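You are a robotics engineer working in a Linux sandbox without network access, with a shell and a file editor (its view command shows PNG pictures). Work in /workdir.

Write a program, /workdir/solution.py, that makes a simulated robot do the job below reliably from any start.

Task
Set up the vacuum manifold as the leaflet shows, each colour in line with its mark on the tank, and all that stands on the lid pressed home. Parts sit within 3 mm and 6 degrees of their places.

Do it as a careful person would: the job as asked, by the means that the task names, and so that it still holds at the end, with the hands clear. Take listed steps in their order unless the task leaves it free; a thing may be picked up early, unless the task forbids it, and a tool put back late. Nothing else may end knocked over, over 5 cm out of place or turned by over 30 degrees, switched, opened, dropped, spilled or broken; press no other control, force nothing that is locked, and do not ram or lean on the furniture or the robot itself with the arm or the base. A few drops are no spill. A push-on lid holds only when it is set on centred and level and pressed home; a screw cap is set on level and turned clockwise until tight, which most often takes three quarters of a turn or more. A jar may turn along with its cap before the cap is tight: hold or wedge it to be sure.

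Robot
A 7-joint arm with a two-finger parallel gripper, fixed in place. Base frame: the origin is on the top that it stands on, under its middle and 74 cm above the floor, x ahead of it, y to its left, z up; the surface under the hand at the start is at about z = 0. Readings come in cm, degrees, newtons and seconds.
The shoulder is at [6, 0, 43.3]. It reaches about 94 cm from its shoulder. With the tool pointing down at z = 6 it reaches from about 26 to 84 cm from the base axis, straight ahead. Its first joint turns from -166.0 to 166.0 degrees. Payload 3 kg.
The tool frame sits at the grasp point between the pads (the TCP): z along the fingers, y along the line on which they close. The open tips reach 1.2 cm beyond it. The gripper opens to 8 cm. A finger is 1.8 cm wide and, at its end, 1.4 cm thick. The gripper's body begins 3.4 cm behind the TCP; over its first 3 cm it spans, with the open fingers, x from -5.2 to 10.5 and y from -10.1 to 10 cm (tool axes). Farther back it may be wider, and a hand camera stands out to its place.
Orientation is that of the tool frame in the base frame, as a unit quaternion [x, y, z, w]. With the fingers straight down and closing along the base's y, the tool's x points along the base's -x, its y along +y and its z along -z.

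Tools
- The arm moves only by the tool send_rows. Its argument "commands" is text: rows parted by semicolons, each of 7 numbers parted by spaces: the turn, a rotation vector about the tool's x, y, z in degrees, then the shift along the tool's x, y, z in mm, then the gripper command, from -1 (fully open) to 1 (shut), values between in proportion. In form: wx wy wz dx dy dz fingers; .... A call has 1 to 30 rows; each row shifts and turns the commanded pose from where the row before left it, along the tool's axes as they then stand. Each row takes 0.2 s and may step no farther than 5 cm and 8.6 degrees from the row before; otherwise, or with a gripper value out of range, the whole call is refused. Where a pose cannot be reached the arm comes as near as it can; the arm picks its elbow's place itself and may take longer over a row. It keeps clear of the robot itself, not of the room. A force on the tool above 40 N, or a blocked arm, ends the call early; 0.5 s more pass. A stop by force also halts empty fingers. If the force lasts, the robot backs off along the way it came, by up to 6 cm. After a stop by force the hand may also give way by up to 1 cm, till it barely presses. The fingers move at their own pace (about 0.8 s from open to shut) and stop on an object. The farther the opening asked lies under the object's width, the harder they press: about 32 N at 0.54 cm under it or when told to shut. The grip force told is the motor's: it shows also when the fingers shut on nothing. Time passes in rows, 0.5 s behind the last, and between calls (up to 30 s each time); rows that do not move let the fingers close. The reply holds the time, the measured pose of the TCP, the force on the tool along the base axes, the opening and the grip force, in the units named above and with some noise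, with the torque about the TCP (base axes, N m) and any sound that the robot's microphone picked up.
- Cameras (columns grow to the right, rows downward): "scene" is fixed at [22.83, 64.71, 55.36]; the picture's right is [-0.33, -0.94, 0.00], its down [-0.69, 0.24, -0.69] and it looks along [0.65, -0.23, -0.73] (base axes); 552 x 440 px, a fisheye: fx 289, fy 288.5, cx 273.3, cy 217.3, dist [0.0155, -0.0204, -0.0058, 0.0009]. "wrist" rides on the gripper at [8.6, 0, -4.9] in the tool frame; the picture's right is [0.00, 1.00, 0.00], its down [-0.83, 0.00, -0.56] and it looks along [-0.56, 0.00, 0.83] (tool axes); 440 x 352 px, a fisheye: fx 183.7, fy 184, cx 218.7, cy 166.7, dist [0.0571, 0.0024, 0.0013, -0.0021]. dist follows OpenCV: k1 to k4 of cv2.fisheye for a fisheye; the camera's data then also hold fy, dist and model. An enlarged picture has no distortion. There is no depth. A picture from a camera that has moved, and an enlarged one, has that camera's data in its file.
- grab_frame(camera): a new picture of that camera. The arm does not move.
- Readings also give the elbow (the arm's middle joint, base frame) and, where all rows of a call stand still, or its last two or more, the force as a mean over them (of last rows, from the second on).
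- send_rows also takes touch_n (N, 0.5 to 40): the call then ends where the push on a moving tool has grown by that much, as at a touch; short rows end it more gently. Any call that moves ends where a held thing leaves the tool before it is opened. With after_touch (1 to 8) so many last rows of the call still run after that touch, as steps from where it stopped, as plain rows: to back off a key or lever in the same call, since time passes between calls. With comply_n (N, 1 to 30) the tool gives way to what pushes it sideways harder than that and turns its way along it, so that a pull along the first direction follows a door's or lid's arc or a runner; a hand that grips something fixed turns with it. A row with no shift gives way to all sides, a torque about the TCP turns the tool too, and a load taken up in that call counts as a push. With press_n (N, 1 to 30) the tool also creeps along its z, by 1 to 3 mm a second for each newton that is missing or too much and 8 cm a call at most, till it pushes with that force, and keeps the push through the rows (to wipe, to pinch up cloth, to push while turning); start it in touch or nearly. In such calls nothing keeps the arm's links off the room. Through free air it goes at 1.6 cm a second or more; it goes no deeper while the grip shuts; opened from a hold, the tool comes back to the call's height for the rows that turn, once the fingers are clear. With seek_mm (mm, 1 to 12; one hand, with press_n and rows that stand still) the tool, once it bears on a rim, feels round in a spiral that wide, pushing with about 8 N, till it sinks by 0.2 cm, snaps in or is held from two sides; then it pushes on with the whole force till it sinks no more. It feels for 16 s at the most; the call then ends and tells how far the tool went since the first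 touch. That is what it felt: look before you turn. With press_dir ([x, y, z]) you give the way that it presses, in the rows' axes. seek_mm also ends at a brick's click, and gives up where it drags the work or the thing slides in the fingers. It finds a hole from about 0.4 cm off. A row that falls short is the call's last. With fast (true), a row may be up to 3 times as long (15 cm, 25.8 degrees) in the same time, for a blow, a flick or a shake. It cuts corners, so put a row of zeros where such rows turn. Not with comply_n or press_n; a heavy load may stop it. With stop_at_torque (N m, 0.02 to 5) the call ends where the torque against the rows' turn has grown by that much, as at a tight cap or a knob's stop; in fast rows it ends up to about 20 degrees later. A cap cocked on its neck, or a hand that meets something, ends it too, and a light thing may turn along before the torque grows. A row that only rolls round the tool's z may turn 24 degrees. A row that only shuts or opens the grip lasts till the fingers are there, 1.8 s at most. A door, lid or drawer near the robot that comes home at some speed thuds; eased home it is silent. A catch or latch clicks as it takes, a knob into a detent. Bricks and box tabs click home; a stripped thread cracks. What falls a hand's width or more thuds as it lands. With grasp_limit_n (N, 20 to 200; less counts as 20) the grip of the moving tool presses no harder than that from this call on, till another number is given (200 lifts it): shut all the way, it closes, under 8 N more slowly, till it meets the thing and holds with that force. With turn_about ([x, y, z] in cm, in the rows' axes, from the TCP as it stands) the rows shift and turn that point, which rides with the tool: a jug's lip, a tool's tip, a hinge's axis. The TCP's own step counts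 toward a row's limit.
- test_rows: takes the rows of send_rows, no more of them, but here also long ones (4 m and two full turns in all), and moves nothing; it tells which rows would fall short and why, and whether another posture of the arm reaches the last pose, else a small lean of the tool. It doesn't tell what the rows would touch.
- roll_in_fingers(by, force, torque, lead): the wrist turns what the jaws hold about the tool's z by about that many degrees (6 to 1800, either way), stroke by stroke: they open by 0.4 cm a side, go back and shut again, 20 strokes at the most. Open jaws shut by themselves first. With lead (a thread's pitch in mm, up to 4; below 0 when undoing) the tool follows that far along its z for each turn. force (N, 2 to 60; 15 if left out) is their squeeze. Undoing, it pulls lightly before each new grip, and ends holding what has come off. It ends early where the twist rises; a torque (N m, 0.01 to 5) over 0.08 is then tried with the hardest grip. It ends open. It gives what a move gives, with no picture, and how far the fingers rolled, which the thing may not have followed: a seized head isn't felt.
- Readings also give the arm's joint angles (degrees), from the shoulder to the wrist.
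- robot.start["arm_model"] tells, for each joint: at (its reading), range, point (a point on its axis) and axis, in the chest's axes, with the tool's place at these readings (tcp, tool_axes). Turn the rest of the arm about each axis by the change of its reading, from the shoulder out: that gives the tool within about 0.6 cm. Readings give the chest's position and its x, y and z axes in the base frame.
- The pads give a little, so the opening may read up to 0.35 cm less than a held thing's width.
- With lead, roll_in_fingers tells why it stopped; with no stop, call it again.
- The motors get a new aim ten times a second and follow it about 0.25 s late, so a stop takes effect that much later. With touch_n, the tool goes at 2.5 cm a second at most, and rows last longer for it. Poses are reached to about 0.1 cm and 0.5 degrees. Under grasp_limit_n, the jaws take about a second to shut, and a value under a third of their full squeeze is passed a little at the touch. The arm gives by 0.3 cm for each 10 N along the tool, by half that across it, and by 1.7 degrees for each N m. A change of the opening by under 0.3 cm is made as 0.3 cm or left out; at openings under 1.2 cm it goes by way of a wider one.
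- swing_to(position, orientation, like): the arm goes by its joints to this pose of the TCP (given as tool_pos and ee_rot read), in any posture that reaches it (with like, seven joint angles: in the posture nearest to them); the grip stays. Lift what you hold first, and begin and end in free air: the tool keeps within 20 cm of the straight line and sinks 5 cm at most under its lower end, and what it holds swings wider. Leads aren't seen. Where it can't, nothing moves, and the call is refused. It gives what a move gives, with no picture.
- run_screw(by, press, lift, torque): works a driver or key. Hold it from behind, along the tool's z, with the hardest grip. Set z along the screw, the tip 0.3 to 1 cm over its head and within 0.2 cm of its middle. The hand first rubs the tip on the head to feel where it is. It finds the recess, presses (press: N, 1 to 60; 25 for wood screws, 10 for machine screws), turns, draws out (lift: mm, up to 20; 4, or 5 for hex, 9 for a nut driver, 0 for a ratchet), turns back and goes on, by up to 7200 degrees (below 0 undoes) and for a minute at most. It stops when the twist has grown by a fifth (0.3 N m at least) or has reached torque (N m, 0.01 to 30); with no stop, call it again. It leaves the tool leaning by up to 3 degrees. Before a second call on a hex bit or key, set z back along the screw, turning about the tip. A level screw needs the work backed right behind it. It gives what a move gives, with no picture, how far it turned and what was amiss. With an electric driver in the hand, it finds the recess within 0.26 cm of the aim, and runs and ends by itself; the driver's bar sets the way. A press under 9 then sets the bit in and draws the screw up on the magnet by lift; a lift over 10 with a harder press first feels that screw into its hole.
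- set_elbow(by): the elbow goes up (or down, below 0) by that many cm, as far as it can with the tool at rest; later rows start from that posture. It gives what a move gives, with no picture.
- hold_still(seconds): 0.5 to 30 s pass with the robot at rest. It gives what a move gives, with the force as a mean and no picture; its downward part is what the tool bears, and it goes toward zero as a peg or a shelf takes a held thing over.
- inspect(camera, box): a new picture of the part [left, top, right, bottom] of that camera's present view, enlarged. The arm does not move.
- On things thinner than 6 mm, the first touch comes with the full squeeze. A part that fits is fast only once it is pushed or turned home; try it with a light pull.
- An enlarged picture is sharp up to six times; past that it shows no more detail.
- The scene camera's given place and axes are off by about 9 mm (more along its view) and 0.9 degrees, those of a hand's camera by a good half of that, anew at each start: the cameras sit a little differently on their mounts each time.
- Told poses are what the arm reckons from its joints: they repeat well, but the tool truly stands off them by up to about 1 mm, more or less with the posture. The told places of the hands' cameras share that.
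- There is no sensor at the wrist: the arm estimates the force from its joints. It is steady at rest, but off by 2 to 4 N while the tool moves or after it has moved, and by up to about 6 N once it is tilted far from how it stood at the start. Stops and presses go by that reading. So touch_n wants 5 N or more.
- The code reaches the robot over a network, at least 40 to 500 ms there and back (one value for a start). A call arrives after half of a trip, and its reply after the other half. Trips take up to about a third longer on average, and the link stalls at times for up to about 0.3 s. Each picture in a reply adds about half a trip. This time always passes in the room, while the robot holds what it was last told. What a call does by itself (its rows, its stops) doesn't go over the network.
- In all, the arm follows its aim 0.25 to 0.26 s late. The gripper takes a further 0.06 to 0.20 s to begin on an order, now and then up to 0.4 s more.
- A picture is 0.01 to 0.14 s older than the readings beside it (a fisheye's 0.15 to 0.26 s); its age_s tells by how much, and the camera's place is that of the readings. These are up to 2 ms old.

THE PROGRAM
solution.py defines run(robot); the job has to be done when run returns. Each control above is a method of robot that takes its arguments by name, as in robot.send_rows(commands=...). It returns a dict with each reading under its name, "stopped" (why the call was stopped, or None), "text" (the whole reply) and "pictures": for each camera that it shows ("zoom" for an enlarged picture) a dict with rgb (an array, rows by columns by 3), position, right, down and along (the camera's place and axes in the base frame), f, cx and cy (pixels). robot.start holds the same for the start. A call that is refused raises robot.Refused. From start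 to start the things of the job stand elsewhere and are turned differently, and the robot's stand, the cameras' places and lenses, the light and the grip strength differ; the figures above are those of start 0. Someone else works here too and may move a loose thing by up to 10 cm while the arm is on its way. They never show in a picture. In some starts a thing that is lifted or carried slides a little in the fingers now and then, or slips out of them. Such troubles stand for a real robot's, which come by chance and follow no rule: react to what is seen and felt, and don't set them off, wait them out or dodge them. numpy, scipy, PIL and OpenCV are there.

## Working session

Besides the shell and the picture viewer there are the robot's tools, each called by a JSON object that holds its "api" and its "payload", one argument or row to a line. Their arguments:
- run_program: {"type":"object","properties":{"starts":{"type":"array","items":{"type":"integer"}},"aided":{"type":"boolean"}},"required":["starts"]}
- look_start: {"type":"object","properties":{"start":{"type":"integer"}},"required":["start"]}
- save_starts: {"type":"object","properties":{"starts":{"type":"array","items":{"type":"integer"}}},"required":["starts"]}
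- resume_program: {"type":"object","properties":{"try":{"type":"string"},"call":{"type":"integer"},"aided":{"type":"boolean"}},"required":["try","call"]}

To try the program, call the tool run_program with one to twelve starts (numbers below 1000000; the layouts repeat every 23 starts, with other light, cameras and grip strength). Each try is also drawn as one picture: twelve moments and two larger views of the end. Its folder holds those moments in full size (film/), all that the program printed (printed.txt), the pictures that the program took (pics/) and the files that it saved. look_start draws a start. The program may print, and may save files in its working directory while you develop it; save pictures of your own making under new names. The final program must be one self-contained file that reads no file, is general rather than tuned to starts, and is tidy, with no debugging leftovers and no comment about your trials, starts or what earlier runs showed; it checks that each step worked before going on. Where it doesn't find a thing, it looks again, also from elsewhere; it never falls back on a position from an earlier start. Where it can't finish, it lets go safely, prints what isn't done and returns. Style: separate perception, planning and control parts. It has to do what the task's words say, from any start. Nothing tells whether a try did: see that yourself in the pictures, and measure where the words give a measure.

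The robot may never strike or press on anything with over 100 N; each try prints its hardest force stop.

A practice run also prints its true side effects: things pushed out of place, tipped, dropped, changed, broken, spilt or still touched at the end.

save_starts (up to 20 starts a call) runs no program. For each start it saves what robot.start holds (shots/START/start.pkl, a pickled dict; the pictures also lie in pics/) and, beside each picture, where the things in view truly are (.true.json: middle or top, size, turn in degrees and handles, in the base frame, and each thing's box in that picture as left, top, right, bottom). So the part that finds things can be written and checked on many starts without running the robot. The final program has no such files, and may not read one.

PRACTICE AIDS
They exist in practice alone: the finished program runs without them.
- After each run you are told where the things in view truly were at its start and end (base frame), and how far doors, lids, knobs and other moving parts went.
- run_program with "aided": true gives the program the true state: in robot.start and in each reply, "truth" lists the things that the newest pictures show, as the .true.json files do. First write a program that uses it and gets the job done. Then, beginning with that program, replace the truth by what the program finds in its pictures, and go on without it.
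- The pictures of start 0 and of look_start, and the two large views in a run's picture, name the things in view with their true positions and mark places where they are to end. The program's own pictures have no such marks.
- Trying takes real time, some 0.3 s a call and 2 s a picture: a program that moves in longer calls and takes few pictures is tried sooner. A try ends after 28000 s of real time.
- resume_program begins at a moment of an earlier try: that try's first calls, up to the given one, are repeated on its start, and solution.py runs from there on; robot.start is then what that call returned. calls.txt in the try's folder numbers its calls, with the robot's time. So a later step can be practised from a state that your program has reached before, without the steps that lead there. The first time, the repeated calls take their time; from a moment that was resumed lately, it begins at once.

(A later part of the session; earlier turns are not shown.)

{"api": "run_program", "payload": {
  "starts": [348,349,350,351,352,353,354,355,356,357,358,359]
}}

```text
start 348: the program ran to its end; ended at 771 s after 429 calls; force stops 0; side effects: none; picture: runs/057_start348/film.png
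truly, at the start (base frame, cm): manifold tank middle [53.4, -8.6, 4.3], turned -164.0 degrees; vial carrier middle [84.7, -10.2, 3.2], turned -156.0 degrees; manifold lid middle [23.3, -11.0, 1.9], turned -167.0 degrees; red vial middle [70.2, 7.6, 3.3], turned -170.0 degrees; yellow vial middle [80.1, 9.3, 3.3], turned -170.0 degrees; green vial middle [65.3, 6.8, 3.3], turned -170.0 degrees; blue vial middle [75.1, 8.5, 3.3], turned -170.0 degrees; red tap middle [74.2, 14.2, 2.9], turned -170.0 degrees; red cartridge middle [26.2, 10.5, 4.3], turned 159.0 degrees; yellow tap middle [64.3, 12.5, 2.9], turned -170.0 degrees; yellow cartridge middle [35.5, 7.0, 4.3], turned 159.0 degrees; green tap middle [79.1, 15.0, 2.9], turned -170.0 degrees; green cartridge middle [30.8, 8.8, 4.3], turned 159.0 degrees; blue tap middle [69.3, 13.3, 2.9], turned -170.0 degrees; blue cartridge middle [40.2, 5.3, 4.3], turned 159.0 degrees; black stopper middle [42.1, 10.4, 2.3], turned 159.0 degrees
truly, at the end (base frame, cm): manifold tank middle [53.4, -8.6, 4.3], turned -164.0 degrees; vial carrier middle [54.4, -8.3, 4.4], turned -164.0 degrees; manifold lid middle [54.3, -8.3, 9.9], turned -164.0 degrees; red tap middle [60.7, -6.1, 11.7], turned -164.0 degrees; red cartridge middle [60.8, -6.3, 16.1], turned -164.0 degrees; yellow tap middle [57.6, -7.0, 11.7], turned -161.0 degrees; yellow cartridge middle [57.7, -7.2, 16.1], turned -160.0 degrees; green tap middle [50.7, -9.0, 11.7], turned -163.0 degrees; green cartridge middle [50.8, -9.3, 16.1], turned -164.0 degrees; blue tap middle [47.7, -9.9, 11.7], turned -166.0 degrees; blue cartridge middle [47.7, -10.2, 16.1], turned -165.0 degrees; black stopper middle [44.7, -11.1, 11.1], turned 120.0 degrees; vacuum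 gauge middle [54.3, -8.3, 12.6], turned -163.0 degrees; leaflet middle [56.0, -30.6, 13.3], turned -177.0 degrees; cartridge holder middle [34.1, 10.5, 0.9], turned 160.0 degrees
The manifold is set up.

start 349: the program ran to its end; ended at 707 s after 420 calls; force stops 2, the hardest at 40 N; side effects: none; picture: runs/057_start349/film.png
truly, at the start (base frame, cm): manifold tank middle [50.1, 25.1, 4.3], turned -130.0 degrees; vial carrier middle [70.1, 46.1, 3.2], turned -135.0 degrees; manifold lid middle [30.2, 0.6, 1.9], turned -138.0 degrees; red vial middle [51.4, 49.0, 3.3], turned -161.0 degrees; yellow vial middle [60.8, 52.3, 3.3], turned -161.0 degrees; green vial middle [46.7, 47.4, 3.3], turned -161.0 degrees; blue vial middle [56.1, 50.7, 3.3], turned -161.0 degrees; red tap middle [54.2, 56.2, 2.9], turned -161.0 degrees; red cartridge middle [23.6, 16.5, 4.3], turned -130.0 degrees; yellow tap middle [44.8, 52.9, 2.9], turned -161.0 degrees; yellow cartridge middle [30.0, 24.2, 4.3], turned -130.0 degrees; green tap middle [58.9, 57.8, 2.9], turned -161.0 degrees; green cartridge middle [26.8, 20.3, 4.3], turned -130.0 degrees; blue tap middle [49.5, 54.5, 2.9], turned -161.0 degrees; blue cartridge middle [33.3, 28.0, 4.3], turned -130.0 degrees; black stopper middle [29.0, 31.5, 2.3], turned -130.0 degrees
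truly, at the end (base frame, cm): manifold tank middle [50.1, 25.1, 4.3], turned -130.0 degrees; vial carrier middle [50.7, 26.0, 4.4], turned -130.0 degrees; manifold lid middle [50.6, 26.0, 9.9], turned -130.0 degrees; red tap middle [54.7, 31.4, 11.7], turned -130.0 degrees; red cartridge middle [55.0, 31.2, 16.1], turned -109.0 degrees; yellow tap middle [52.7, 28.9, 11.7], turned -129.0 degrees; yellow cartridge middle [52.9, 28.7, 16.1], turned -130.0 degrees; green tap middle [48.1, 23.4, 11.7], turned -129.0 degrees; green cartridge middle [48.3, 23.2, 16.1], turned -130.0 degrees; blue tap middle [46.1, 20.9, 11.7], turned -129.0 degrees; blue cartridge middle [46.3, 20.7, 16.1], turned -102.0 degrees; black stopper middle [57.0, 33.7, 11.1], turned -175.0 degrees; black stopper middle [44.2, 18.3, 11.1], turned 156.0 degrees; vacuum gauge middle [50.6, 26.0, 12.6], turned -130.0 degrees; leaflet middle [67.9, 13.9, 13.3], turned -136.0 degrees; cartridge holder middle [26.3, 24.0, 0.9], turned -130.0 degrees
Trying again, because the arm was stopped in row 1: the force on the tool passed its limit at 40 N (the readings are from after the stop).
The manifold is set up.

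start 350: the program ran to its end; ended at 868 s after 455 calls; force stops 0; side effects: none; picture: runs/057_start350/film.png
truly, at the start (base frame, cm): manifold tank middle [50.0, 25.9, 4.3], turned -148.0 degrees; vial carrier middle [70.1, 45.7, 3.2], turned -130.0 degrees; manifold lid middle [30.4, 0.7, 1.9], turned -128.0 degrees; red vial middle [59.5, 52.2, 3.3], turned -148.0 degrees; yellow vial middle [68.0, 57.4, 3.3], turned -148.0 degrees; green vial middle [55.2, 49.5, 3.3], turned -148.0 degrees; blue vial middle [63.7, 54.8, 3.3], turned -148.0 degrees; red tap middle [60.7, 59.7, 2.9], turned -148.0 degrees; red cartridge middle [24.1, 21.2, 4.3], turned -134.0 degrees; yellow tap middle [52.2, 54.4, 2.9], turned -148.0 degrees; yellow cartridge middle [31.1, 28.4, 4.3], turned -134.0 degrees; green tap middle [64.9, 62.3, 2.9], turned -148.0 degrees; green cartridge middle [27.6, 24.8, 4.3], turned -134.0 degrees; blue tap middle [56.4, 57.1, 2.9], turned -148.0 degrees; blue cartridge middle [34.6, 32.0, 4.3], turned -134.0 degrees; black stopper middle [30.7, 35.8, 2.3], turned -134.0 degrees
truly, at the end (base frame, cm): manifold tank middle [50.0, 25.9, 4.3], turned -148.0 degrees; vial carrier middle [51.1, 26.4, 4.4], turned -147.0 degrees; manifold lid middle [50.9, 26.3, 9.9], turned -148.0 degrees; red tap middle [56.5, 30.2, 11.7], turned -148.0 degrees; red cartridge middle [56.7, 29.9, 16.1], turned -148.0 degrees; yellow tap middle [53.8, 28.5, 11.7], turned -148.0 degrees; yellow cartridge middle [54.0, 28.2, 16.1], turned -127.0 degrees; green tap middle [47.7, 24.6, 11.7], turned -147.0 degrees; green cartridge middle [47.9, 24.4, 16.1], turned -149.0 degrees; blue tap middle [45.0, 22.9, 11.7], turned -148.0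 degrees; blue cartridge middle [45.2, 22.7, 16.1], turned -172.0 degrees; black stopper middle [42.5, 21.0, 11.1], turned 136.0 degrees; vacuum gauge middle [50.9, 26.3, 12.6], turned -148.0 degrees; leaflet middle [68.5, 14.6, 13.3], turned -140.0 degrees; cartridge holder middle [27.4, 28.5, 0.9], turned -134.0 degrees
The manifold is set up.

start 351: the program ran to its end; ended at 829 s after 424 calls; force stops 0; side effects: none; picture: runs/057_start351/film.png
truly, at the start (base frame, cm): manifold tank middle [54.9, -17.9, 4.3], turned 178.0 degrees; vial carrier middle [85.6, -17.1, 3.2], turned 165.0 degrees; manifold lid middle [22.4, -24.5, 1.9], turned -179.0 degrees; red vial middle [70.7, -6.7, 3.3], turned -174.0 degrees; yellow vial middle [80.7, -5.7, 3.3], turned -174.0 degrees; green vial middle [65.8, -7.2, 3.3], turned -174.0 degrees; blue vial middle [75.7, -6.2, 3.3], turned -174.0 degrees; red tap middle [75.1, -0.4, 2.9], turned -174.0 degrees; red cartridge middle [27.3, -3.1, 4.3], turned -168.0 degrees; yellow tap middle [65.2, -1.5, 2.9], turned -174.0 degrees; yellow cartridge middle [37.1, -0.9, 4.3], turned -168.0 degrees; green tap middle [80.1, 0.1, 2.9], turned -174.0 degrees; green cartridge middle [32.2, -2.0, 4.3], turned -168.0 degrees; blue tap middle [70.1, -1.0, 2.9], turned -174.0 degrees; blue cartridge middle [42.0, 0.1, 4.3], turned -168.0 degrees; black stopper middle [40.8, 5.5, 2.3], turned -168.0 degrees
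truly, at the end (base frame, cm): manifold tank middle [54.9, -17.9, 4.3], turned 178.0 degrees; vial carrier middle [56.1, -18.0, 4.4], turned 178.0 degrees; manifold lid middle [55.8, -18.1, 9.9], turned 178.0 degrees; red tap middle [62.6, -18.0, 11.7], turned 180.0 degrees; red cartridge middle [62.6, -18.3, 16.1], turned 179.0 degrees; yellow tap middle [59.4, -17.9, 11.7], turned 178.0 degrees; yellow cartridge middle [59.4, -18.2, 16.1], turned 179.0 degrees; green tap middle [52.2, -17.7, 11.7], turned 178.0 degrees; green cartridge middle [52.2, -17.9, 16.1], turned -21.0 degrees; blue tap middle [49.0, -17.5, 11.7], turned 178.0 degrees; blue cartridge middle [49.0, -17.8, 16.1], turned 178.0 degrees; black stopper middle [65.8, -18.4, 11.1], turned 132.0 degrees; black stopper middle [45.8, -17.7, 11.1], turned 100.0 degrees; vacuum gauge middle [55.8, -18.1, 12.6], turned 178.0 degrees; leaflet middle [43.5, -44.2, 13.3], turned -178.0 degrees; cartridge holder middle [34.0, 1.2, 0.9], turned -168.0 degrees
Trying again, because it slipped out of the fingers.
Trying again, because the lid is not where it was.
The manifold is set up.

start 352: the program ran to its end; ended at 655 s after 408 calls; force stops 0; side effects: none; picture: runs/057_start352/film.png
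truly, at the start (base frame, cm): manifold tank middle [51.7, -19.4, 4.3], turned 161.0 degrees; vial carrier middle [80.6, -27.8, 3.2], turned -144.0 degrees; manifold lid middle [21.4, -18.6, 1.9], turned -148.0 degrees; red vial middle [70.3, -4.1, 3.3], turned -168.0 degrees; yellow vial middle [80.1, -2.0, 3.3], turned -168.0 degrees; green vial middle [65.4, -5.1, 3.3], turned -168.0 degrees; blue vial middle [75.2, -3.0, 3.3], turned -168.0 degrees; red tap middle [74.0, 2.6, 2.9], turned -168.0 degrees; red cartridge middle [28.4, -4.7, 4.3], turned -171.0 degrees; yellow tap middle [64.2, 0.5, 2.9], turned -168.0 degrees; yellow cartridge middle [38.2, -3.1, 4.3], turned -171.0 degrees; green tap middle [78.9, 3.7, 2.9], turned -168.0 degrees; green cartridge middle [33.3, -3.9, 4.3], turned -171.0 degrees; blue tap middle [69.1, 1.6, 2.9], turned -168.0 degrees; blue cartridge middle [43.2, -2.3, 4.3], turned -171.0 degrees; black stopper middle [42.3, 3.2, 2.3], turned -171.0 degrees
truly, at the end (base frame, cm): manifold tank middle [51.7, -19.4, 4.3], turned 161.0 degrees; vial carrier middle [52.8, -19.7, 4.4], turned 161.0 degrees; manifold lid middle [52.6, -19.6, 9.9], turned 161.0 degrees; red cartridge middle [59.0, -21.9, 16.1], turned -19.0 degrees; yellow cartridge middle [56.0, -20.8, 16.1], turned 178.0 degrees; green tap middle [49.3, -18.2, 11.7], turned 161.0 degrees; green cartridge middle [49.2, -18.5, 16.1], turned 162.0 degrees; blue tap middle [46.2, -17.2, 11.7], turned 160.0 degrees; blue cartridge middle [46.1, -17.4, 16.1], turned -172.0 degrees; black stopper middle [43.1, -16.4, 11.1], turned 85.0 degrees; vacuum gauge middle [52.6, -19.6, 12.6], turned 161.0 degrees; leaflet middle [46.7, -42.5, 13.3], turned -178.0 degrees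; cartridge holder middle [35.3, -0.8, 0.9], turned -171.0 degrees
The manifold is set up.

start 353: the program ran to its end; ended at 803 s after 407 calls; force stops 0; side effects: none; picture: runs/057_start353/film.png
truly, at the start (base frame, cm): manifold tank middle [23.3, -51.4, 4.3], turned 134.0 degrees; vial carrier middle [46.7, -67.0, 3.2], turned 117.0 degrees; manifold lid middle [4.2, -29.4, 1.9], turned 140.0 degrees; red vial middle [47.4, -48.8, 3.3], turned 119.0 degrees; yellow vial middle [52.3, -57.5, 3.3], turned 119.0 degrees; green vial middle [44.9, -44.4, 3.3], turned 119.0 degrees; blue vial middle [49.9, -53.1, 3.3], turned 119.0 degrees; red tap middle [54.9, -50.3, 2.9], turned 119.0 degrees; red cartridge middle [13.3, -22.8, 4.3], turned 129.0 degrees; yellow tap middle [50.0, -41.6, 2.9], turned 119.0 degrees; yellow cartridge middle [19.6, -30.5, 4.3], turned 129.0 degrees; green tap middle [57.4, -54.6, 2.9], turned 119.0 degrees; green cartridge middle [16.4, -26.7, 4.3], turned 129.0 degrees; blue tap middle [52.4, -45.9, 2.9], turned 119.0 degrees; blue cartridge middle [22.8, -34.4, 4.3], turned 129.0 degrees; black stopper middle [27.0, -30.9, 2.3], turned 129.0 degrees
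truly, at the end (base frame, cm): manifold tank middle [23.3, -51.5, 4.3], turned 134.0 degrees; vial carrier middle [24.0, -52.3, 4.4], turned 134.0 degrees; manifold lid middle [24.0, -52.1, 9.9], turned 134.0 degrees; red cartridge middle [28.7, -57.0, 16.1], turned -45.0 degrees; yellow tap middle [26.6, -54.5, 11.7], turned 134.0 degrees; yellow cartridge middle [26.4, -54.7, 16.1], turned 134.0 degrees; green tap middle [21.7, -49.3, 11.7], turned 134.0 degrees; green cartridge middle [21.5, -49.5, 16.1], turned 135.0 degrees; blue tap middle [19.4, -47.0, 11.7], turned 134.0 degrees; blue cartridge middle [19.3, -47.2, 16.1], turned 155.0 degrees; black stopper middle [17.0, -44.9, 11.1], turned 59.0 degrees; vacuum gauge middle [24.0, -52.1, 12.6], turned 134.0 degrees; leaflet middle [13.4, -73.6, 13.3], turned 134.0 degrees; cartridge holder middle [20.2, -26.8, 0.9], turned 129.0 degrees
The manifold is set up.

start 354: the program ran to its end; ended at 668 s after 410 calls; force stops 0; side effects: none; picture: runs/057_start354/film.png
truly, at the start (base frame, cm): manifold tank middle [51.8, -6.4, 4.3], turned -173.0 degrees; vial carrier middle [82.0, -6.2, 3.2], turned 159.0 degrees; manifold lid middle [22.7, -12.4, 1.9], turned 166.0 degrees; red vial middle [67.5, 10.2, 3.3], turned -176.0 degrees; yellow vial middle [77.4, 11.0, 3.3], turned -176.0 degrees; green vial middle [62.5, 9.9, 3.3], turned -176.0 degrees; blue vial middle [72.5, 10.6, 3.3], turned -176.0 degrees; red tap middle [72.0, 16.4, 2.9], turned -176.0 degrees; red cartridge middle [30.0, 10.0, 4.3], turned 161.0 degrees; yellow tap middle [62.1, 15.6, 2.9], turned -176.0 degrees; yellow cartridge middle [39.4, 6.7, 4.3], turned 161.0 degrees; green tap middle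 [77.0, 16.7, 2.9], turned -176.0 degrees; green cartridge middle [34.7, 8.4, 4.3], turned 161.0 degrees; blue tap middle [67.0, 16.0, 2.9], turned -176.0 degrees; blue cartridge middle [44.1, 5.1, 4.3], turned 161.0 degrees; black stopper middle [46.0, 10.2, 2.3], turned 161.0 degrees
truly, at the end (base frame, cm): manifold tank middle [51.9, -6.4, 4.3], turned -173.0 degrees; vial carrier middle [52.9, -6.3, 4.4], turned -173.0 degrees; manifold lid middle [52.8, -6.4, 9.9], turned -173.0 degrees; red tap middle [59.5, -5.4, 11.7], turned -171.0 degrees; red cartridge middle [59.5, -5.7, 16.1], turned -171.0 degrees; yellow tap middle [56.3, -5.7, 11.7], turned -173.0 degrees; yellow cartridge middle [56.3, -6.0, 16.1], turned -174.0 degrees; green tap middle [49.2, -6.6, 11.7], turned -174.0 degrees; green cartridge middle [49.2, -6.9, 16.1], turned -173.0 degrees; blue tap middle [46.0, -6.9, 11.7], turned -173.0 degrees; blue cartridge middle [46.0, -7.2, 16.1], turned -147.0 degrees; black stopper middle [42.8, -7.6, 11.1], turned 110.0 degrees; vacuum gauge middle [52.8, -6.4, 12.6], turned -174.0 degrees; leaflet middle [45.1, -35.1, 13.3], turned 179.0 degrees; cartridge holder middle [37.9, 10.1, 0.9], turned 161.0 degrees
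The manifold is set up.

start 355: the program ran to its end; ended at 622 s after 398 calls; force stops 0; side effects: none; picture: runs/057_start355/film.png
truly, at the start (base frame, cm): manifold tank middle [51.2, 25.1, 4.3], turned -145.0 degrees; vial carrier middle [72.3, 47.5, 3.2], turned -142.0 degrees; manifold lid middle [28.6, 2.7, 1.9], turned -144.0 degrees; red vial middle [44.1, 42.5, 3.3], turned -148.0 degrees; yellow vial middle [52.6, 47.8, 3.3], turned -148.0 degrees; green vial middle [39.9, 39.8, 3.3], turned -148.0 degrees; blue vial middle [48.3, 45.1, 3.3], turned -148.0 degrees; red tap middle [45.3, 50.0, 2.9], turned -148.0 degrees; red cartridge middle [19.9, 18.7, 4.3], turned -140.0 degrees; yellow tap middle [36.8, 44.7, 2.9], turned -148.0 degrees; yellow cartridge middle [27.5, 25.1, 4.3], turned -140.0 degrees; green tap middle [49.5, 52.7, 2.9], turned -148.0 degrees; green cartridge middle [23.7, 21.9, 4.3], turned -140.0 degrees; blue tap middle [41.0, 47.4, 2.9], turned -148.0 degrees; blue cartridge middle [31.4, 28.4, 4.3], turned -140.0 degrees; black stopper middle [27.8, 32.6, 2.3], turned -140.0 degrees
truly, at the end (base frame, cm): manifold tank middle [51.2, 25.1, 4.3], turned -145.0 degrees; vial carrier middle [52.2, 25.8, 4.4], turned -144.0 degrees; manifold lid middle [51.9, 25.7, 9.9], turned -145.0 degrees; red tap middle [57.3, 29.8, 11.7], turned -144.0 degrees; red cartridge middle [57.5, 29.6, 16.1], turned -144.0 degrees; yellow tap middle [54.7, 28.0, 11.7], turned -144.0 degrees; yellow cartridge middle [54.9, 27.8, 16.1], turned -144.0 degrees; green tap middle [48.8, 23.8, 11.7], turned -143.0 degrees; green cartridge middle [49.0, 23.6, 16.1], turned -144.0 degrees; blue tap middle [46.2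, 22.0, 11.7], turned -147.0 degrees; blue cartridge middle [46.4, 21.7, 16.1], turned -129.0 degrees; black stopper middle [60.1, 31.5, 11.1], turned 170.0 degrees; black stopper middle [43.8, 19.9, 11.1], turned 138.0 degrees; vacuum gauge middle [51.9, 25.7, 12.6], turned -144.0 degrees; leaflet middle [69.1, 11.1, 13.3], turned -142.0 degrees; cartridge holder middle [23.9, 25.6, 0.9], turned -140.0 degrees
The manifold is set up.

start 356: the program ran to its end; ended at 722 s after 403 calls; force stops 0; side effects: none; picture: runs/057_start356/film.png
truly, at the start (base frame, cm): manifold tank middle [53.0, -7.3, 4.3], turned 178.0 degrees; vial carrier middle [81.5, -9.5, 3.2], turned 171.0 degrees; manifold lid middle [23.1, -12.5, 1.9], turned 171.0 degrees; red vial middle [65.9, 7.2, 3.3], turned 164.0 degrees; yellow vial middle [75.5, 4.5, 3.3], turned 164.0 degrees; green vial middle [61.1, 8.6, 3.3], turned 164.0 degrees; blue vial middle [70.7, 5.9, 3.3], turned 164.0 degrees; red tap middle [72.3, 11.4, 2.9], turned 164.0 degrees; red cartridge middle [29.0, 8.0, 4.3], turned 162.0 degrees; yellow tap middle [62.6, 14.2, 2.9], turned 164.0 degrees; yellow cartridge middle [38.5, 5.0, 4.3], turned 162.0 degrees; green tap middle [77.1, 10.1, 2.9], turned 164.0 degrees; green cartridge middle [33.8, 6.5, 4.3], turned 162.0 degrees; blue tap middle [67.5, 12.8, 2.9], turned 164.0 degrees; blue cartridge middle [43.3, 3.4, 4.3], turned 162.0 degrees; black stopper middle [45.0, 8.7, 2.3], turned 162.0 degrees
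truly, at the end (base frame, cm): manifold tank middle [53.0, -7.3, 4.3], turned 178.0 degrees; vial carrier middle [54.2, -7.4, 4.4], turned 178.0 degrees; manifold lid middle [53.9, -7.5, 9.9], turned 178.0 degrees; red vial middle [61.0, -7.7, 4.5], turned 118.0 degrees; yellow vial middle [57.8, -7.6, 4.5], turned 133.0 degrees; green vial middle [50.5, -7.3, 4.5], turned 134.0 degrees; blue vial middle [47.3, -7.2, 4.5], turned -137.0 degrees; red tap middle [60.7, -7.5, 11.7], turned 178.0 degrees; red cartridge middle [60.7, -7.7, 16.1], turned 176.0 degrees; yellow tap middle [57.5, -7.4, 11.7], turned 179.0 degrees; yellow cartridge middle [57.5, -7.6, 16.1], turned 179.0 degrees; green tap middle [50.3, -7.1, 11.7], turned 177.0 degrees; green cartridge middle [50.3, -7.4, 16.1], turned 178.0 degrees; blue tap middle [47.1, -7.0, 11.7], turned 178.0 degrees; blue cartridge middle [47.1, -7.3, 16.1], turned -164.0 degrees; black stopper middle [63.9, -7.9, 11.1], turned 133.0 degrees
The manifold is set up.

start 357: the program ran to its end; ended at 348 s after 183 calls; force stops 0; side effects: spe gauge on the floor; spe gauge broken; picture: runs/057_start357/film.png
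truly, at the start (base frame, cm): manifold tank middle [24.1, -49.3, 4.3], turned 119.0 degrees; vial carrier middle [41.0, -71.5, 3.2], turned 160.0 degrees; manifold lid middle [3.3, -27.4, 1.9], turned 116.0 degrees; red vial middle [42.1, -44.4, 3.3], turned 137.0 degrees; yellow vial middle [49.4, -51.3, 3.3], turned 137.0 degrees; green vial middle [38.4, -41.0, 3.3], turned 137.0 degrees; blue vial middle [45.7, -47.8, 3.3], turned 137.0 degrees; red cartridge middle [15.8, -21.9, 4.3], turned 134.0 degrees; yellow tap middle [42.4, -36.8, 2.9], turned 137.0 degrees; yellow cartridge middle [22.8, -29.0, 4.3], turned 134.0 degrees; green tap middle [53.3, -47.1, 2.9], turned 137.0 degrees; green cartridge middle [19.3, -25.5, 4.3], turned 134.0 degrees; blue tap middle [46.1, -40.2, 2.9], turned 137.0 degrees; blue cartridge middle [26.3, -32.6, 4.3], turned 134.0 degrees; vacuum gauge middle [20.8, -19.1, 2.6], turned 134.0 degrees; leaflet middle [6.9, -65.9, 13.3], turned 134.0 degrees
truly, at the end (base frame, cm): manifold tank middle [24.1, -49.3, 4.3], turned 119.0 degrees; manifold lid middle [24.7, -50.2, 9.9], turned 119.0 degrees; red tap middle [49.7, -43.6, 2.9], turned 137.0 degrees; red cartridge middle [15.8, -21.9, 4.3], turned 134.0 degrees; yellow tap middle [42.4, -36.8, 2.9], turned 137.0 degrees; yellow cartridge middle [22.8, -29.0, 4.3], turned 134.0 degrees; green tap middle [53.3, -47.1, 2.9], turned 137.0 degrees; green cartridge middle [19.3, -25.5, 4.3], turned 134.0 degrees; blue tap middle [46.1, -40.2, 2.9], turned 137.0 degrees; blue cartridge middle [26.3, -32.6, 4.3], turned 134.0 degrees; black stopper middle [30.3, -28.7, 2.3], turned 134.0 degrees; black stopper middle [26.8, -25.2, 2.3], turned 134.0 degrees; leaflet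 middle [6.9, -65.9, 13.3], turned 134.0 degrees; vial holder middle [45.8, -44.1, 0.9], turned 137.0 degrees
Trying again, because it slipped out of the fingers.
Stopped, because the gauge has fallen and is not to be found within reach. Not in place: gauge, stopper, stopper, red tap, yellow tap, green tap, blue tap, red cartridge, yellow cartridge, green cartridge, blue cartridge.

start 358: the program ran to its end; ended at 662 s after 402 calls; force stops 0; side effects: none; picture: runs/057_start358/film.png
truly, at the start (base frame, cm): manifold tank middle [48.8, 23.9, 4.3], turned -134.0 degrees; vial carrier middle [69.8, 46.3, 3.2], turned -129.0 degrees; manifold lid middle [29.3, 3.2, 1.9], turned -137.0 degrees; red vial middle [49.0, 43.2, 3.3], turned -147.0 degrees; yellow vial middle [57.4, 48.6, 3.3], turned -147.0 degrees; green vial middle [44.8, 40.5, 3.3], turned -147.0 degrees; blue vial middle [53.2, 45.9, 3.3], turned -147.0 degrees; red tap middle [50.0, 50.8, 2.9], turned -147.0 degrees; red cartridge middle [22.5, 17.3, 4.3], turned -145.0 degrees; yellow tap middle [41.6, 45.4, 2.9], turned -147.0 degrees; yellow cartridge middle [30.7, 23.0, 4.3], turned -145.0 degrees; green tap middle [54.2, 53.5, 2.9], turned -147.0 degrees; green cartridge middle [26.6, 20.2, 4.3], turned -145.0 degrees; blue tap middle [45.8, 48.1, 2.9], turned -147.0 degrees; blue cartridge middle [34.8, 25.9, 4.3], turned -145.0 degrees; black stopper middle [31.6, 30.4, 2.3], turned -145.0 degrees
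truly, at the end (base frame, cm): manifold tank middle [48.8, 23.9, 4.3], turned -135.0 degrees; vial carrier middle [49.5, 24.6, 4.4], turned -135.0 degrees; manifold lid middle [49.3, 24.6, 9.9], turned -135.0 degrees; red tap middle [53.9, 29.7, 11.7], turned -135.0 degrees; red cartridge middle [54.1, 29.5, 16.1], turned -135.0 degrees; yellow tap middle [51.6, 27.4, 11.7], turned -135.0 degrees; yellow cartridge middle [51.8, 27.2, 16.1], turned -134.0 degrees; green tap middle [46.6, 22.3, 11.7], turned -134.0 degrees; green cartridge middle [46.8, 22.1, 16.1], turned -134.0 degrees; blue tap middle [44.3, 20.0, 11.7], turned -134.0 degrees; blue cartridge middle [44.5, 19.8, 16.1], turned -110.0 degrees; black stopper middle [56.3, 31.8, 11.1], turned -180.0 degrees; black stopper middle [42.3, 17.5, 11.1], turned 148.0 degrees; vacuum gauge middle [49.3, 24.6, 12.6], turned -135.0 degrees; leaflet middle [67.2, 12.5, 13.3], turned -146.0 degrees; cartridge holder middle [27.0, 23.9, 0.9], turned -145.0 degrees
The manifold is set up.

start 359: the program ran to its end; ended at 718 s after 425 calls; force stops 0; side effects: none; picture: runs/057_start359/film.png
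truly, at the start (base frame, cm): manifold tank middle [33.1, -41.6, 4.3], turned 129.0 degrees; vial carrier middle [50.9, -62.4, 3.2], turned 132.0 degrees; manifold lid middle [6.2, -25.6, 1.9], turned 149.0 degrees; red vial middle [60.3, -50.6, 3.3], turned 151.0 degrees; yellow vial middle [69.0, -55.4, 3.3], turned 151.0 degrees; green vial middle [55.9, -48.1, 3.3], turned 151.0 degrees; blue vial middle [64.7, -53.0, 3.3], turned 151.0 degrees; red tap middle [67.5, -47.9, 2.9], turned 151.0 degrees; red cartridge middle [24.4, -13.1, 4.3], turned 129.0 degrees; yellow tap middle [58.7, -43.1, 2.9], turned 151.0 degrees; yellow cartridge middle [30.6, -20.9, 4.3], turned 129.0 degrees; green tap middle [71.9, -50.4, 2.9], turned 151.0 degrees; green cartridge middle [27.5, -17.0, 4.3], turned 129.0 degrees; blue tap middle [63.1, -45.5, 2.9], turned 151.0 degrees; blue cartridge middle [33.8, -24.8, 4.3], turned 129.0 degrees; black stopper middle [38.1, -21.3, 2.3], turned 129.0 degrees
truly, at the end (base frame, cm): manifold tank middle [33.1, -41.6, 4.3], turned 129.0 degrees; vial carrier middle [33.8, -42.5, 4.4], turned 129.0 degrees; manifold lid middle [33.6, -42.4, 9.9], turned 129.0 degrees; red tap middle [38.1, -47.5, 11.7], turned 132.0 degrees; red cartridge middle [37.9, -47.7, 16.1], turned -94.0 degrees; yellow tap middle [36.1, -45.0, 11.7], turned 130.0 degrees; yellow cartridge middle [35.9, -45.2, 16.1], turned 131.0 degrees; green tap middle [31.5, -39.4, 11.7], turned 129.0 degrees; green cartridge middle [31.3, -39.6, 16.1], turned 129.0 degrees; blue tap middle [29.5, -37.0, 11.7], turned 129.0 degrees; blue cartridge middle [29.3, -37.2, 16.1], turned 149.0 degrees; black stopper middle [39.9, -50.1, 11.1], turned 84.0 degrees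; black stopper middle [27.3, -34.7, 11.1], turned 54.0 degrees; vacuum gauge middle [33.6, -42.4, 12.6], turned 129.0 degrees; leaflet middle [24.2, -66.0, 13.3], turned 150.0 degrees; cartridge holder middle [31.2, -17.2, 0.9], turned 129.0 degrees
Trying again, because the carrier is not where it was.
The manifold is set up.
```

View /workdir/runs/057_start357/film.png

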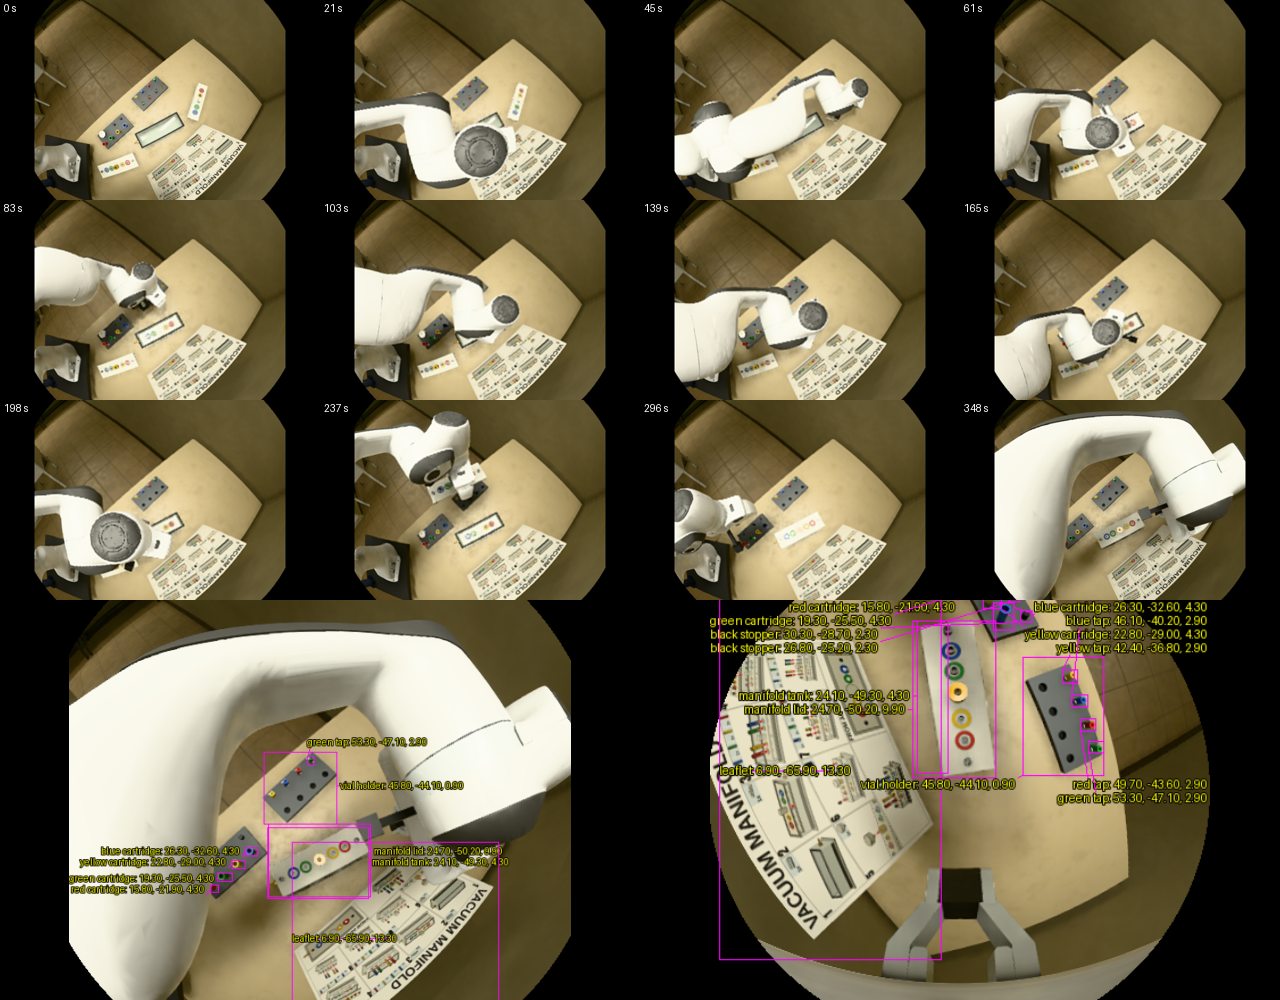

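```bash
cd /workdir; ls runs/057_start357 runs/057_start357/pics | head -150 | tr '\n' ' '; echo; sed -n '135,183p' runs/057_start357/calls.txt | cut -c1-260; echo; grep -n -i "stop" runs/057_start349/calls.txt | cut -c1-300 | head -40
```

```text
runs/057_start357: calls.txt film film.png pics printed.txt solution.py  runs/057_start357/pics: 000_scene.json 000_scene.png 000_wrist.json 000_wrist.png 004_wrist.json 004_wrist.png 005_zoom.json 005_zoom.png 007_zoom.json 007_zoom.png 010_zoom.json 010_zoom.png 013_zoom.json 013_zoom.png 015_wrist.json 015_wrist.png 017_zoom.json 017_zoom.png 019_wrist.json 019_wrist.png 020_zoom.json 020_zoom.png 023_wrist.json 023_wrist.png 024_zoom.json 024_zoom.png 025_zoom.json 025_zoom.png 028_zoom.json 028_zoom.png 037_zoom.json 037_zoom.png 039_zoom.json 039_zoom.png 041_zoom.json 041_zoom.png 044_zoom.json 044_zoom.png 050_zoom.json 050_zoom.png 054_zoom.json 054_zoom.png 058_zoom.json 058_zoom.png 062_zoom.json 062_zoom.png 063_zoom.json 063_zoom.png 065_zoom.json 065_zoom.png 066_zoom.json 066_zoom.png 073_zoom.json 073_zoom.png 078_zoom.json 078_zoom.png 081_zoom.json 081_zoom.png 086_zoom.json 086_zoom.png 087_zoom.json 087_zoom.png 090_zoom.json 090_zoom.png 091_zoom.json 091_zoom.png 097_zoom.json 097_zoom.png 101_zoom.json 101_zoom.png 104_zoom.json 104_zoom.png 108_zoom.json 108_zoom.png 109_zoom.json 109_zoom.png 112_zoom.json 112_zoom.png 113_zoom.json 113_zoom.png 119_zoom.json 119_zoom.png 124_zoom.json 124_zoom.png 127_zoom.json 127_zoom.png 131_zoom.json 131_zoom.png 132_zoom.json 132_zoom.png 134_zoom.json 134_zoom.png 135_zoom.json 135_zoom.png 141_zoom.json 141_zoom.png 144_zoom.json 144_zoom.png 153_zoom.json 153_zoom.png 154_zoom.json 154_zoom.png 156_zoom.json 156_zoom.png 159_zoom.json 159_zoom.png 165_zoom.json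 165_zoom.png 168_zoom.json 168_zoom.png 172_zoom.json 172_zoom.png 178_zoom.json 178_zoom.png 182_zoom.json 182_zoom.png 187_zoom.json 187_zoom.png 188_zoom.json 188_zoom.png 189_zoom.json 189_zoom.png 190_zoom.json 190_zoom.png 191_zoom.json 191_zoom.png 193_zoom.json 193_zoom.png 194_zoom.json 194_zoom.png 195_zoom.json 195_zoom.png 196_zoom.json 196_zoom.png 197_zoom.json 197_zoom.png 199_zoom.json 199_zoom.png 200_zoom.json 200_zoom.png 201_zoom.json 
135 268.8 s send_rows
136 274.6 s send_rows
137 274.9 s inspect
138 280.7 s send_rows
139 282.4 s send_rows
140 282.8 s inspect
141 285.8 s send_rows
142 288.5 s send_rows
143 290.6 s swing_to
144 296.1 s send_rows
145 296.4 s inspect
146 297.8 s send_rows
147 299.2 s swing_to
148 305.8 s send_rows
149 306.1 s inspect
150 307.6 s send_rows
151 309.2 s swing_to
152 313.7 s send_rows
153 314.0 s inspect
154 314.8 s inspect
155 315.5 s inspect
156 316.3 s inspect
157 317.0 s inspect
158 319.5 s send_rows
159 319.8 s inspect
160 320.6 s inspect
161 321.3 s inspect
162 322.0 s inspect
163 322.8 s inspect
164 327.4 s send_rows
165 327.8 s inspect
166 328.5 s inspect
167 329.1 s inspect
168 329.9 s inspect
169 330.5 s inspect
170 332.6 s swing_to
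171 335.6 s send_rows
172 336.0 s inspect
173 336.6 s inspect
174 337.3 s inspect
175 338.0 s inspect
176 338.7 s inspect
177 341.9 s send_rows
178 342.2 s inspect
179 343.0 s inspect
180 343.7 s inspect
181 344.3 s inspect
182 345.0 s inspect
183 347.4 s send_rows
```

```bash
cd /workdir; python dev/sheet.py 057_start357 "168 172 178 182 187 188" 3 420 2>&1 | tail -2; cat dev/sheet.py; sed -n '125,153p' runs/057_start357/calls.txt | tr '\n' ';'; cat runs/057_start357/printed.txt; grep -n "GAUGE\|gauge" src/*.py | cut -c1-200
```

```text
import sys, cv2, numpy as np
run, names, cols, size = sys.argv[1], sys.argv[2].split(), int(sys.argv[3]), int(sys.argv[4])
import glob
ims=[]
for n in names:
    f=glob.glob('/workdir/runs/%s/pics/%s_*.png'%(run,n))[0]
    im=cv2.imread(f); s=size/max(im.shape[:2]); im=cv2.resize(im,None,fx=s,fy=s,interpolation=cv2.INTER_AREA)
    c=np.zeros((size,size,3),np.uint8); c[:im.shape[0],:im.shape[1]]=im
    cv2.putText(c,n,(4,16),0,0.55,(0,255,255),1); ims.append(c)
while len(ims)%cols: ims.append(np.zeros_like(ims[0]))
cv2.imwrite('/workdir/v/a.png',np.vstack([np.hstack(ims[i:i+cols]) for i in range(0,len(ims),cols)]))
125 237.5 s inspect;126 247.4 s send_rows;127 247.7 s inspect;128 250.9 s send_rows;129 251.3 s inspect;130 260.2 s send_rows;131 262.8 s send_rows;132 264.0 s send_rows;133 266.1 s send_rows;134 266.5 s inspect;135 268.8 s send_rows;136 274.6 s send_rows;137 274.9 s inspect;138 280.7 s send_rows;139 282.4 s send_rows;140 282.8 s inspect;141 285.8 s send_rows;142 288.5 s send_rows;143 290.6 s swing_to;144 296.1 s send_rows;145 296.4 s inspect;146 297.8 s send_rows;147 299.2 s swing_to;148 305.8 s send_rows;149 306.1 s inspect;150 307.6 s send_rows;151 309.2 s swing_to;152 313.7 s send_rows;153 314.0 s inspect;Trying again, because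 it slipped out of the fingers.
Stopped, because the gauge has fallen and is not to be found within reach. Not in place: gauge, stopper, stopper, red tap, yellow tap, green tap, blue tap, red cartridge, yellow cartridge, green cartridge, blue cartridge.
src/a_base.py:4:the gauge, the stoppers, the taps and the cartridges are pressed home on the lid.
src/b_models.py:26:GAUGE = Kind("gauge", 3.7, 1.1, 3.2, 0.0, 3.95, 7, 0.4, True, True)
src/b_models.py:303:    """The red needle on the gauge's dial."""
src/b_models.py:311:POINTERS = {TAP: lever_outline(), GAUGE: needle_outline()}
src/b_models.py:338:                       GAUGE: tray_row(-1, GAUGE.entry, [6.0])},
src/f_job.py:317:    steps.append(Step(*bench.parts(GAUGE), lid, shift(z=SOCKET_TOP - GAUGE.entry)))
```

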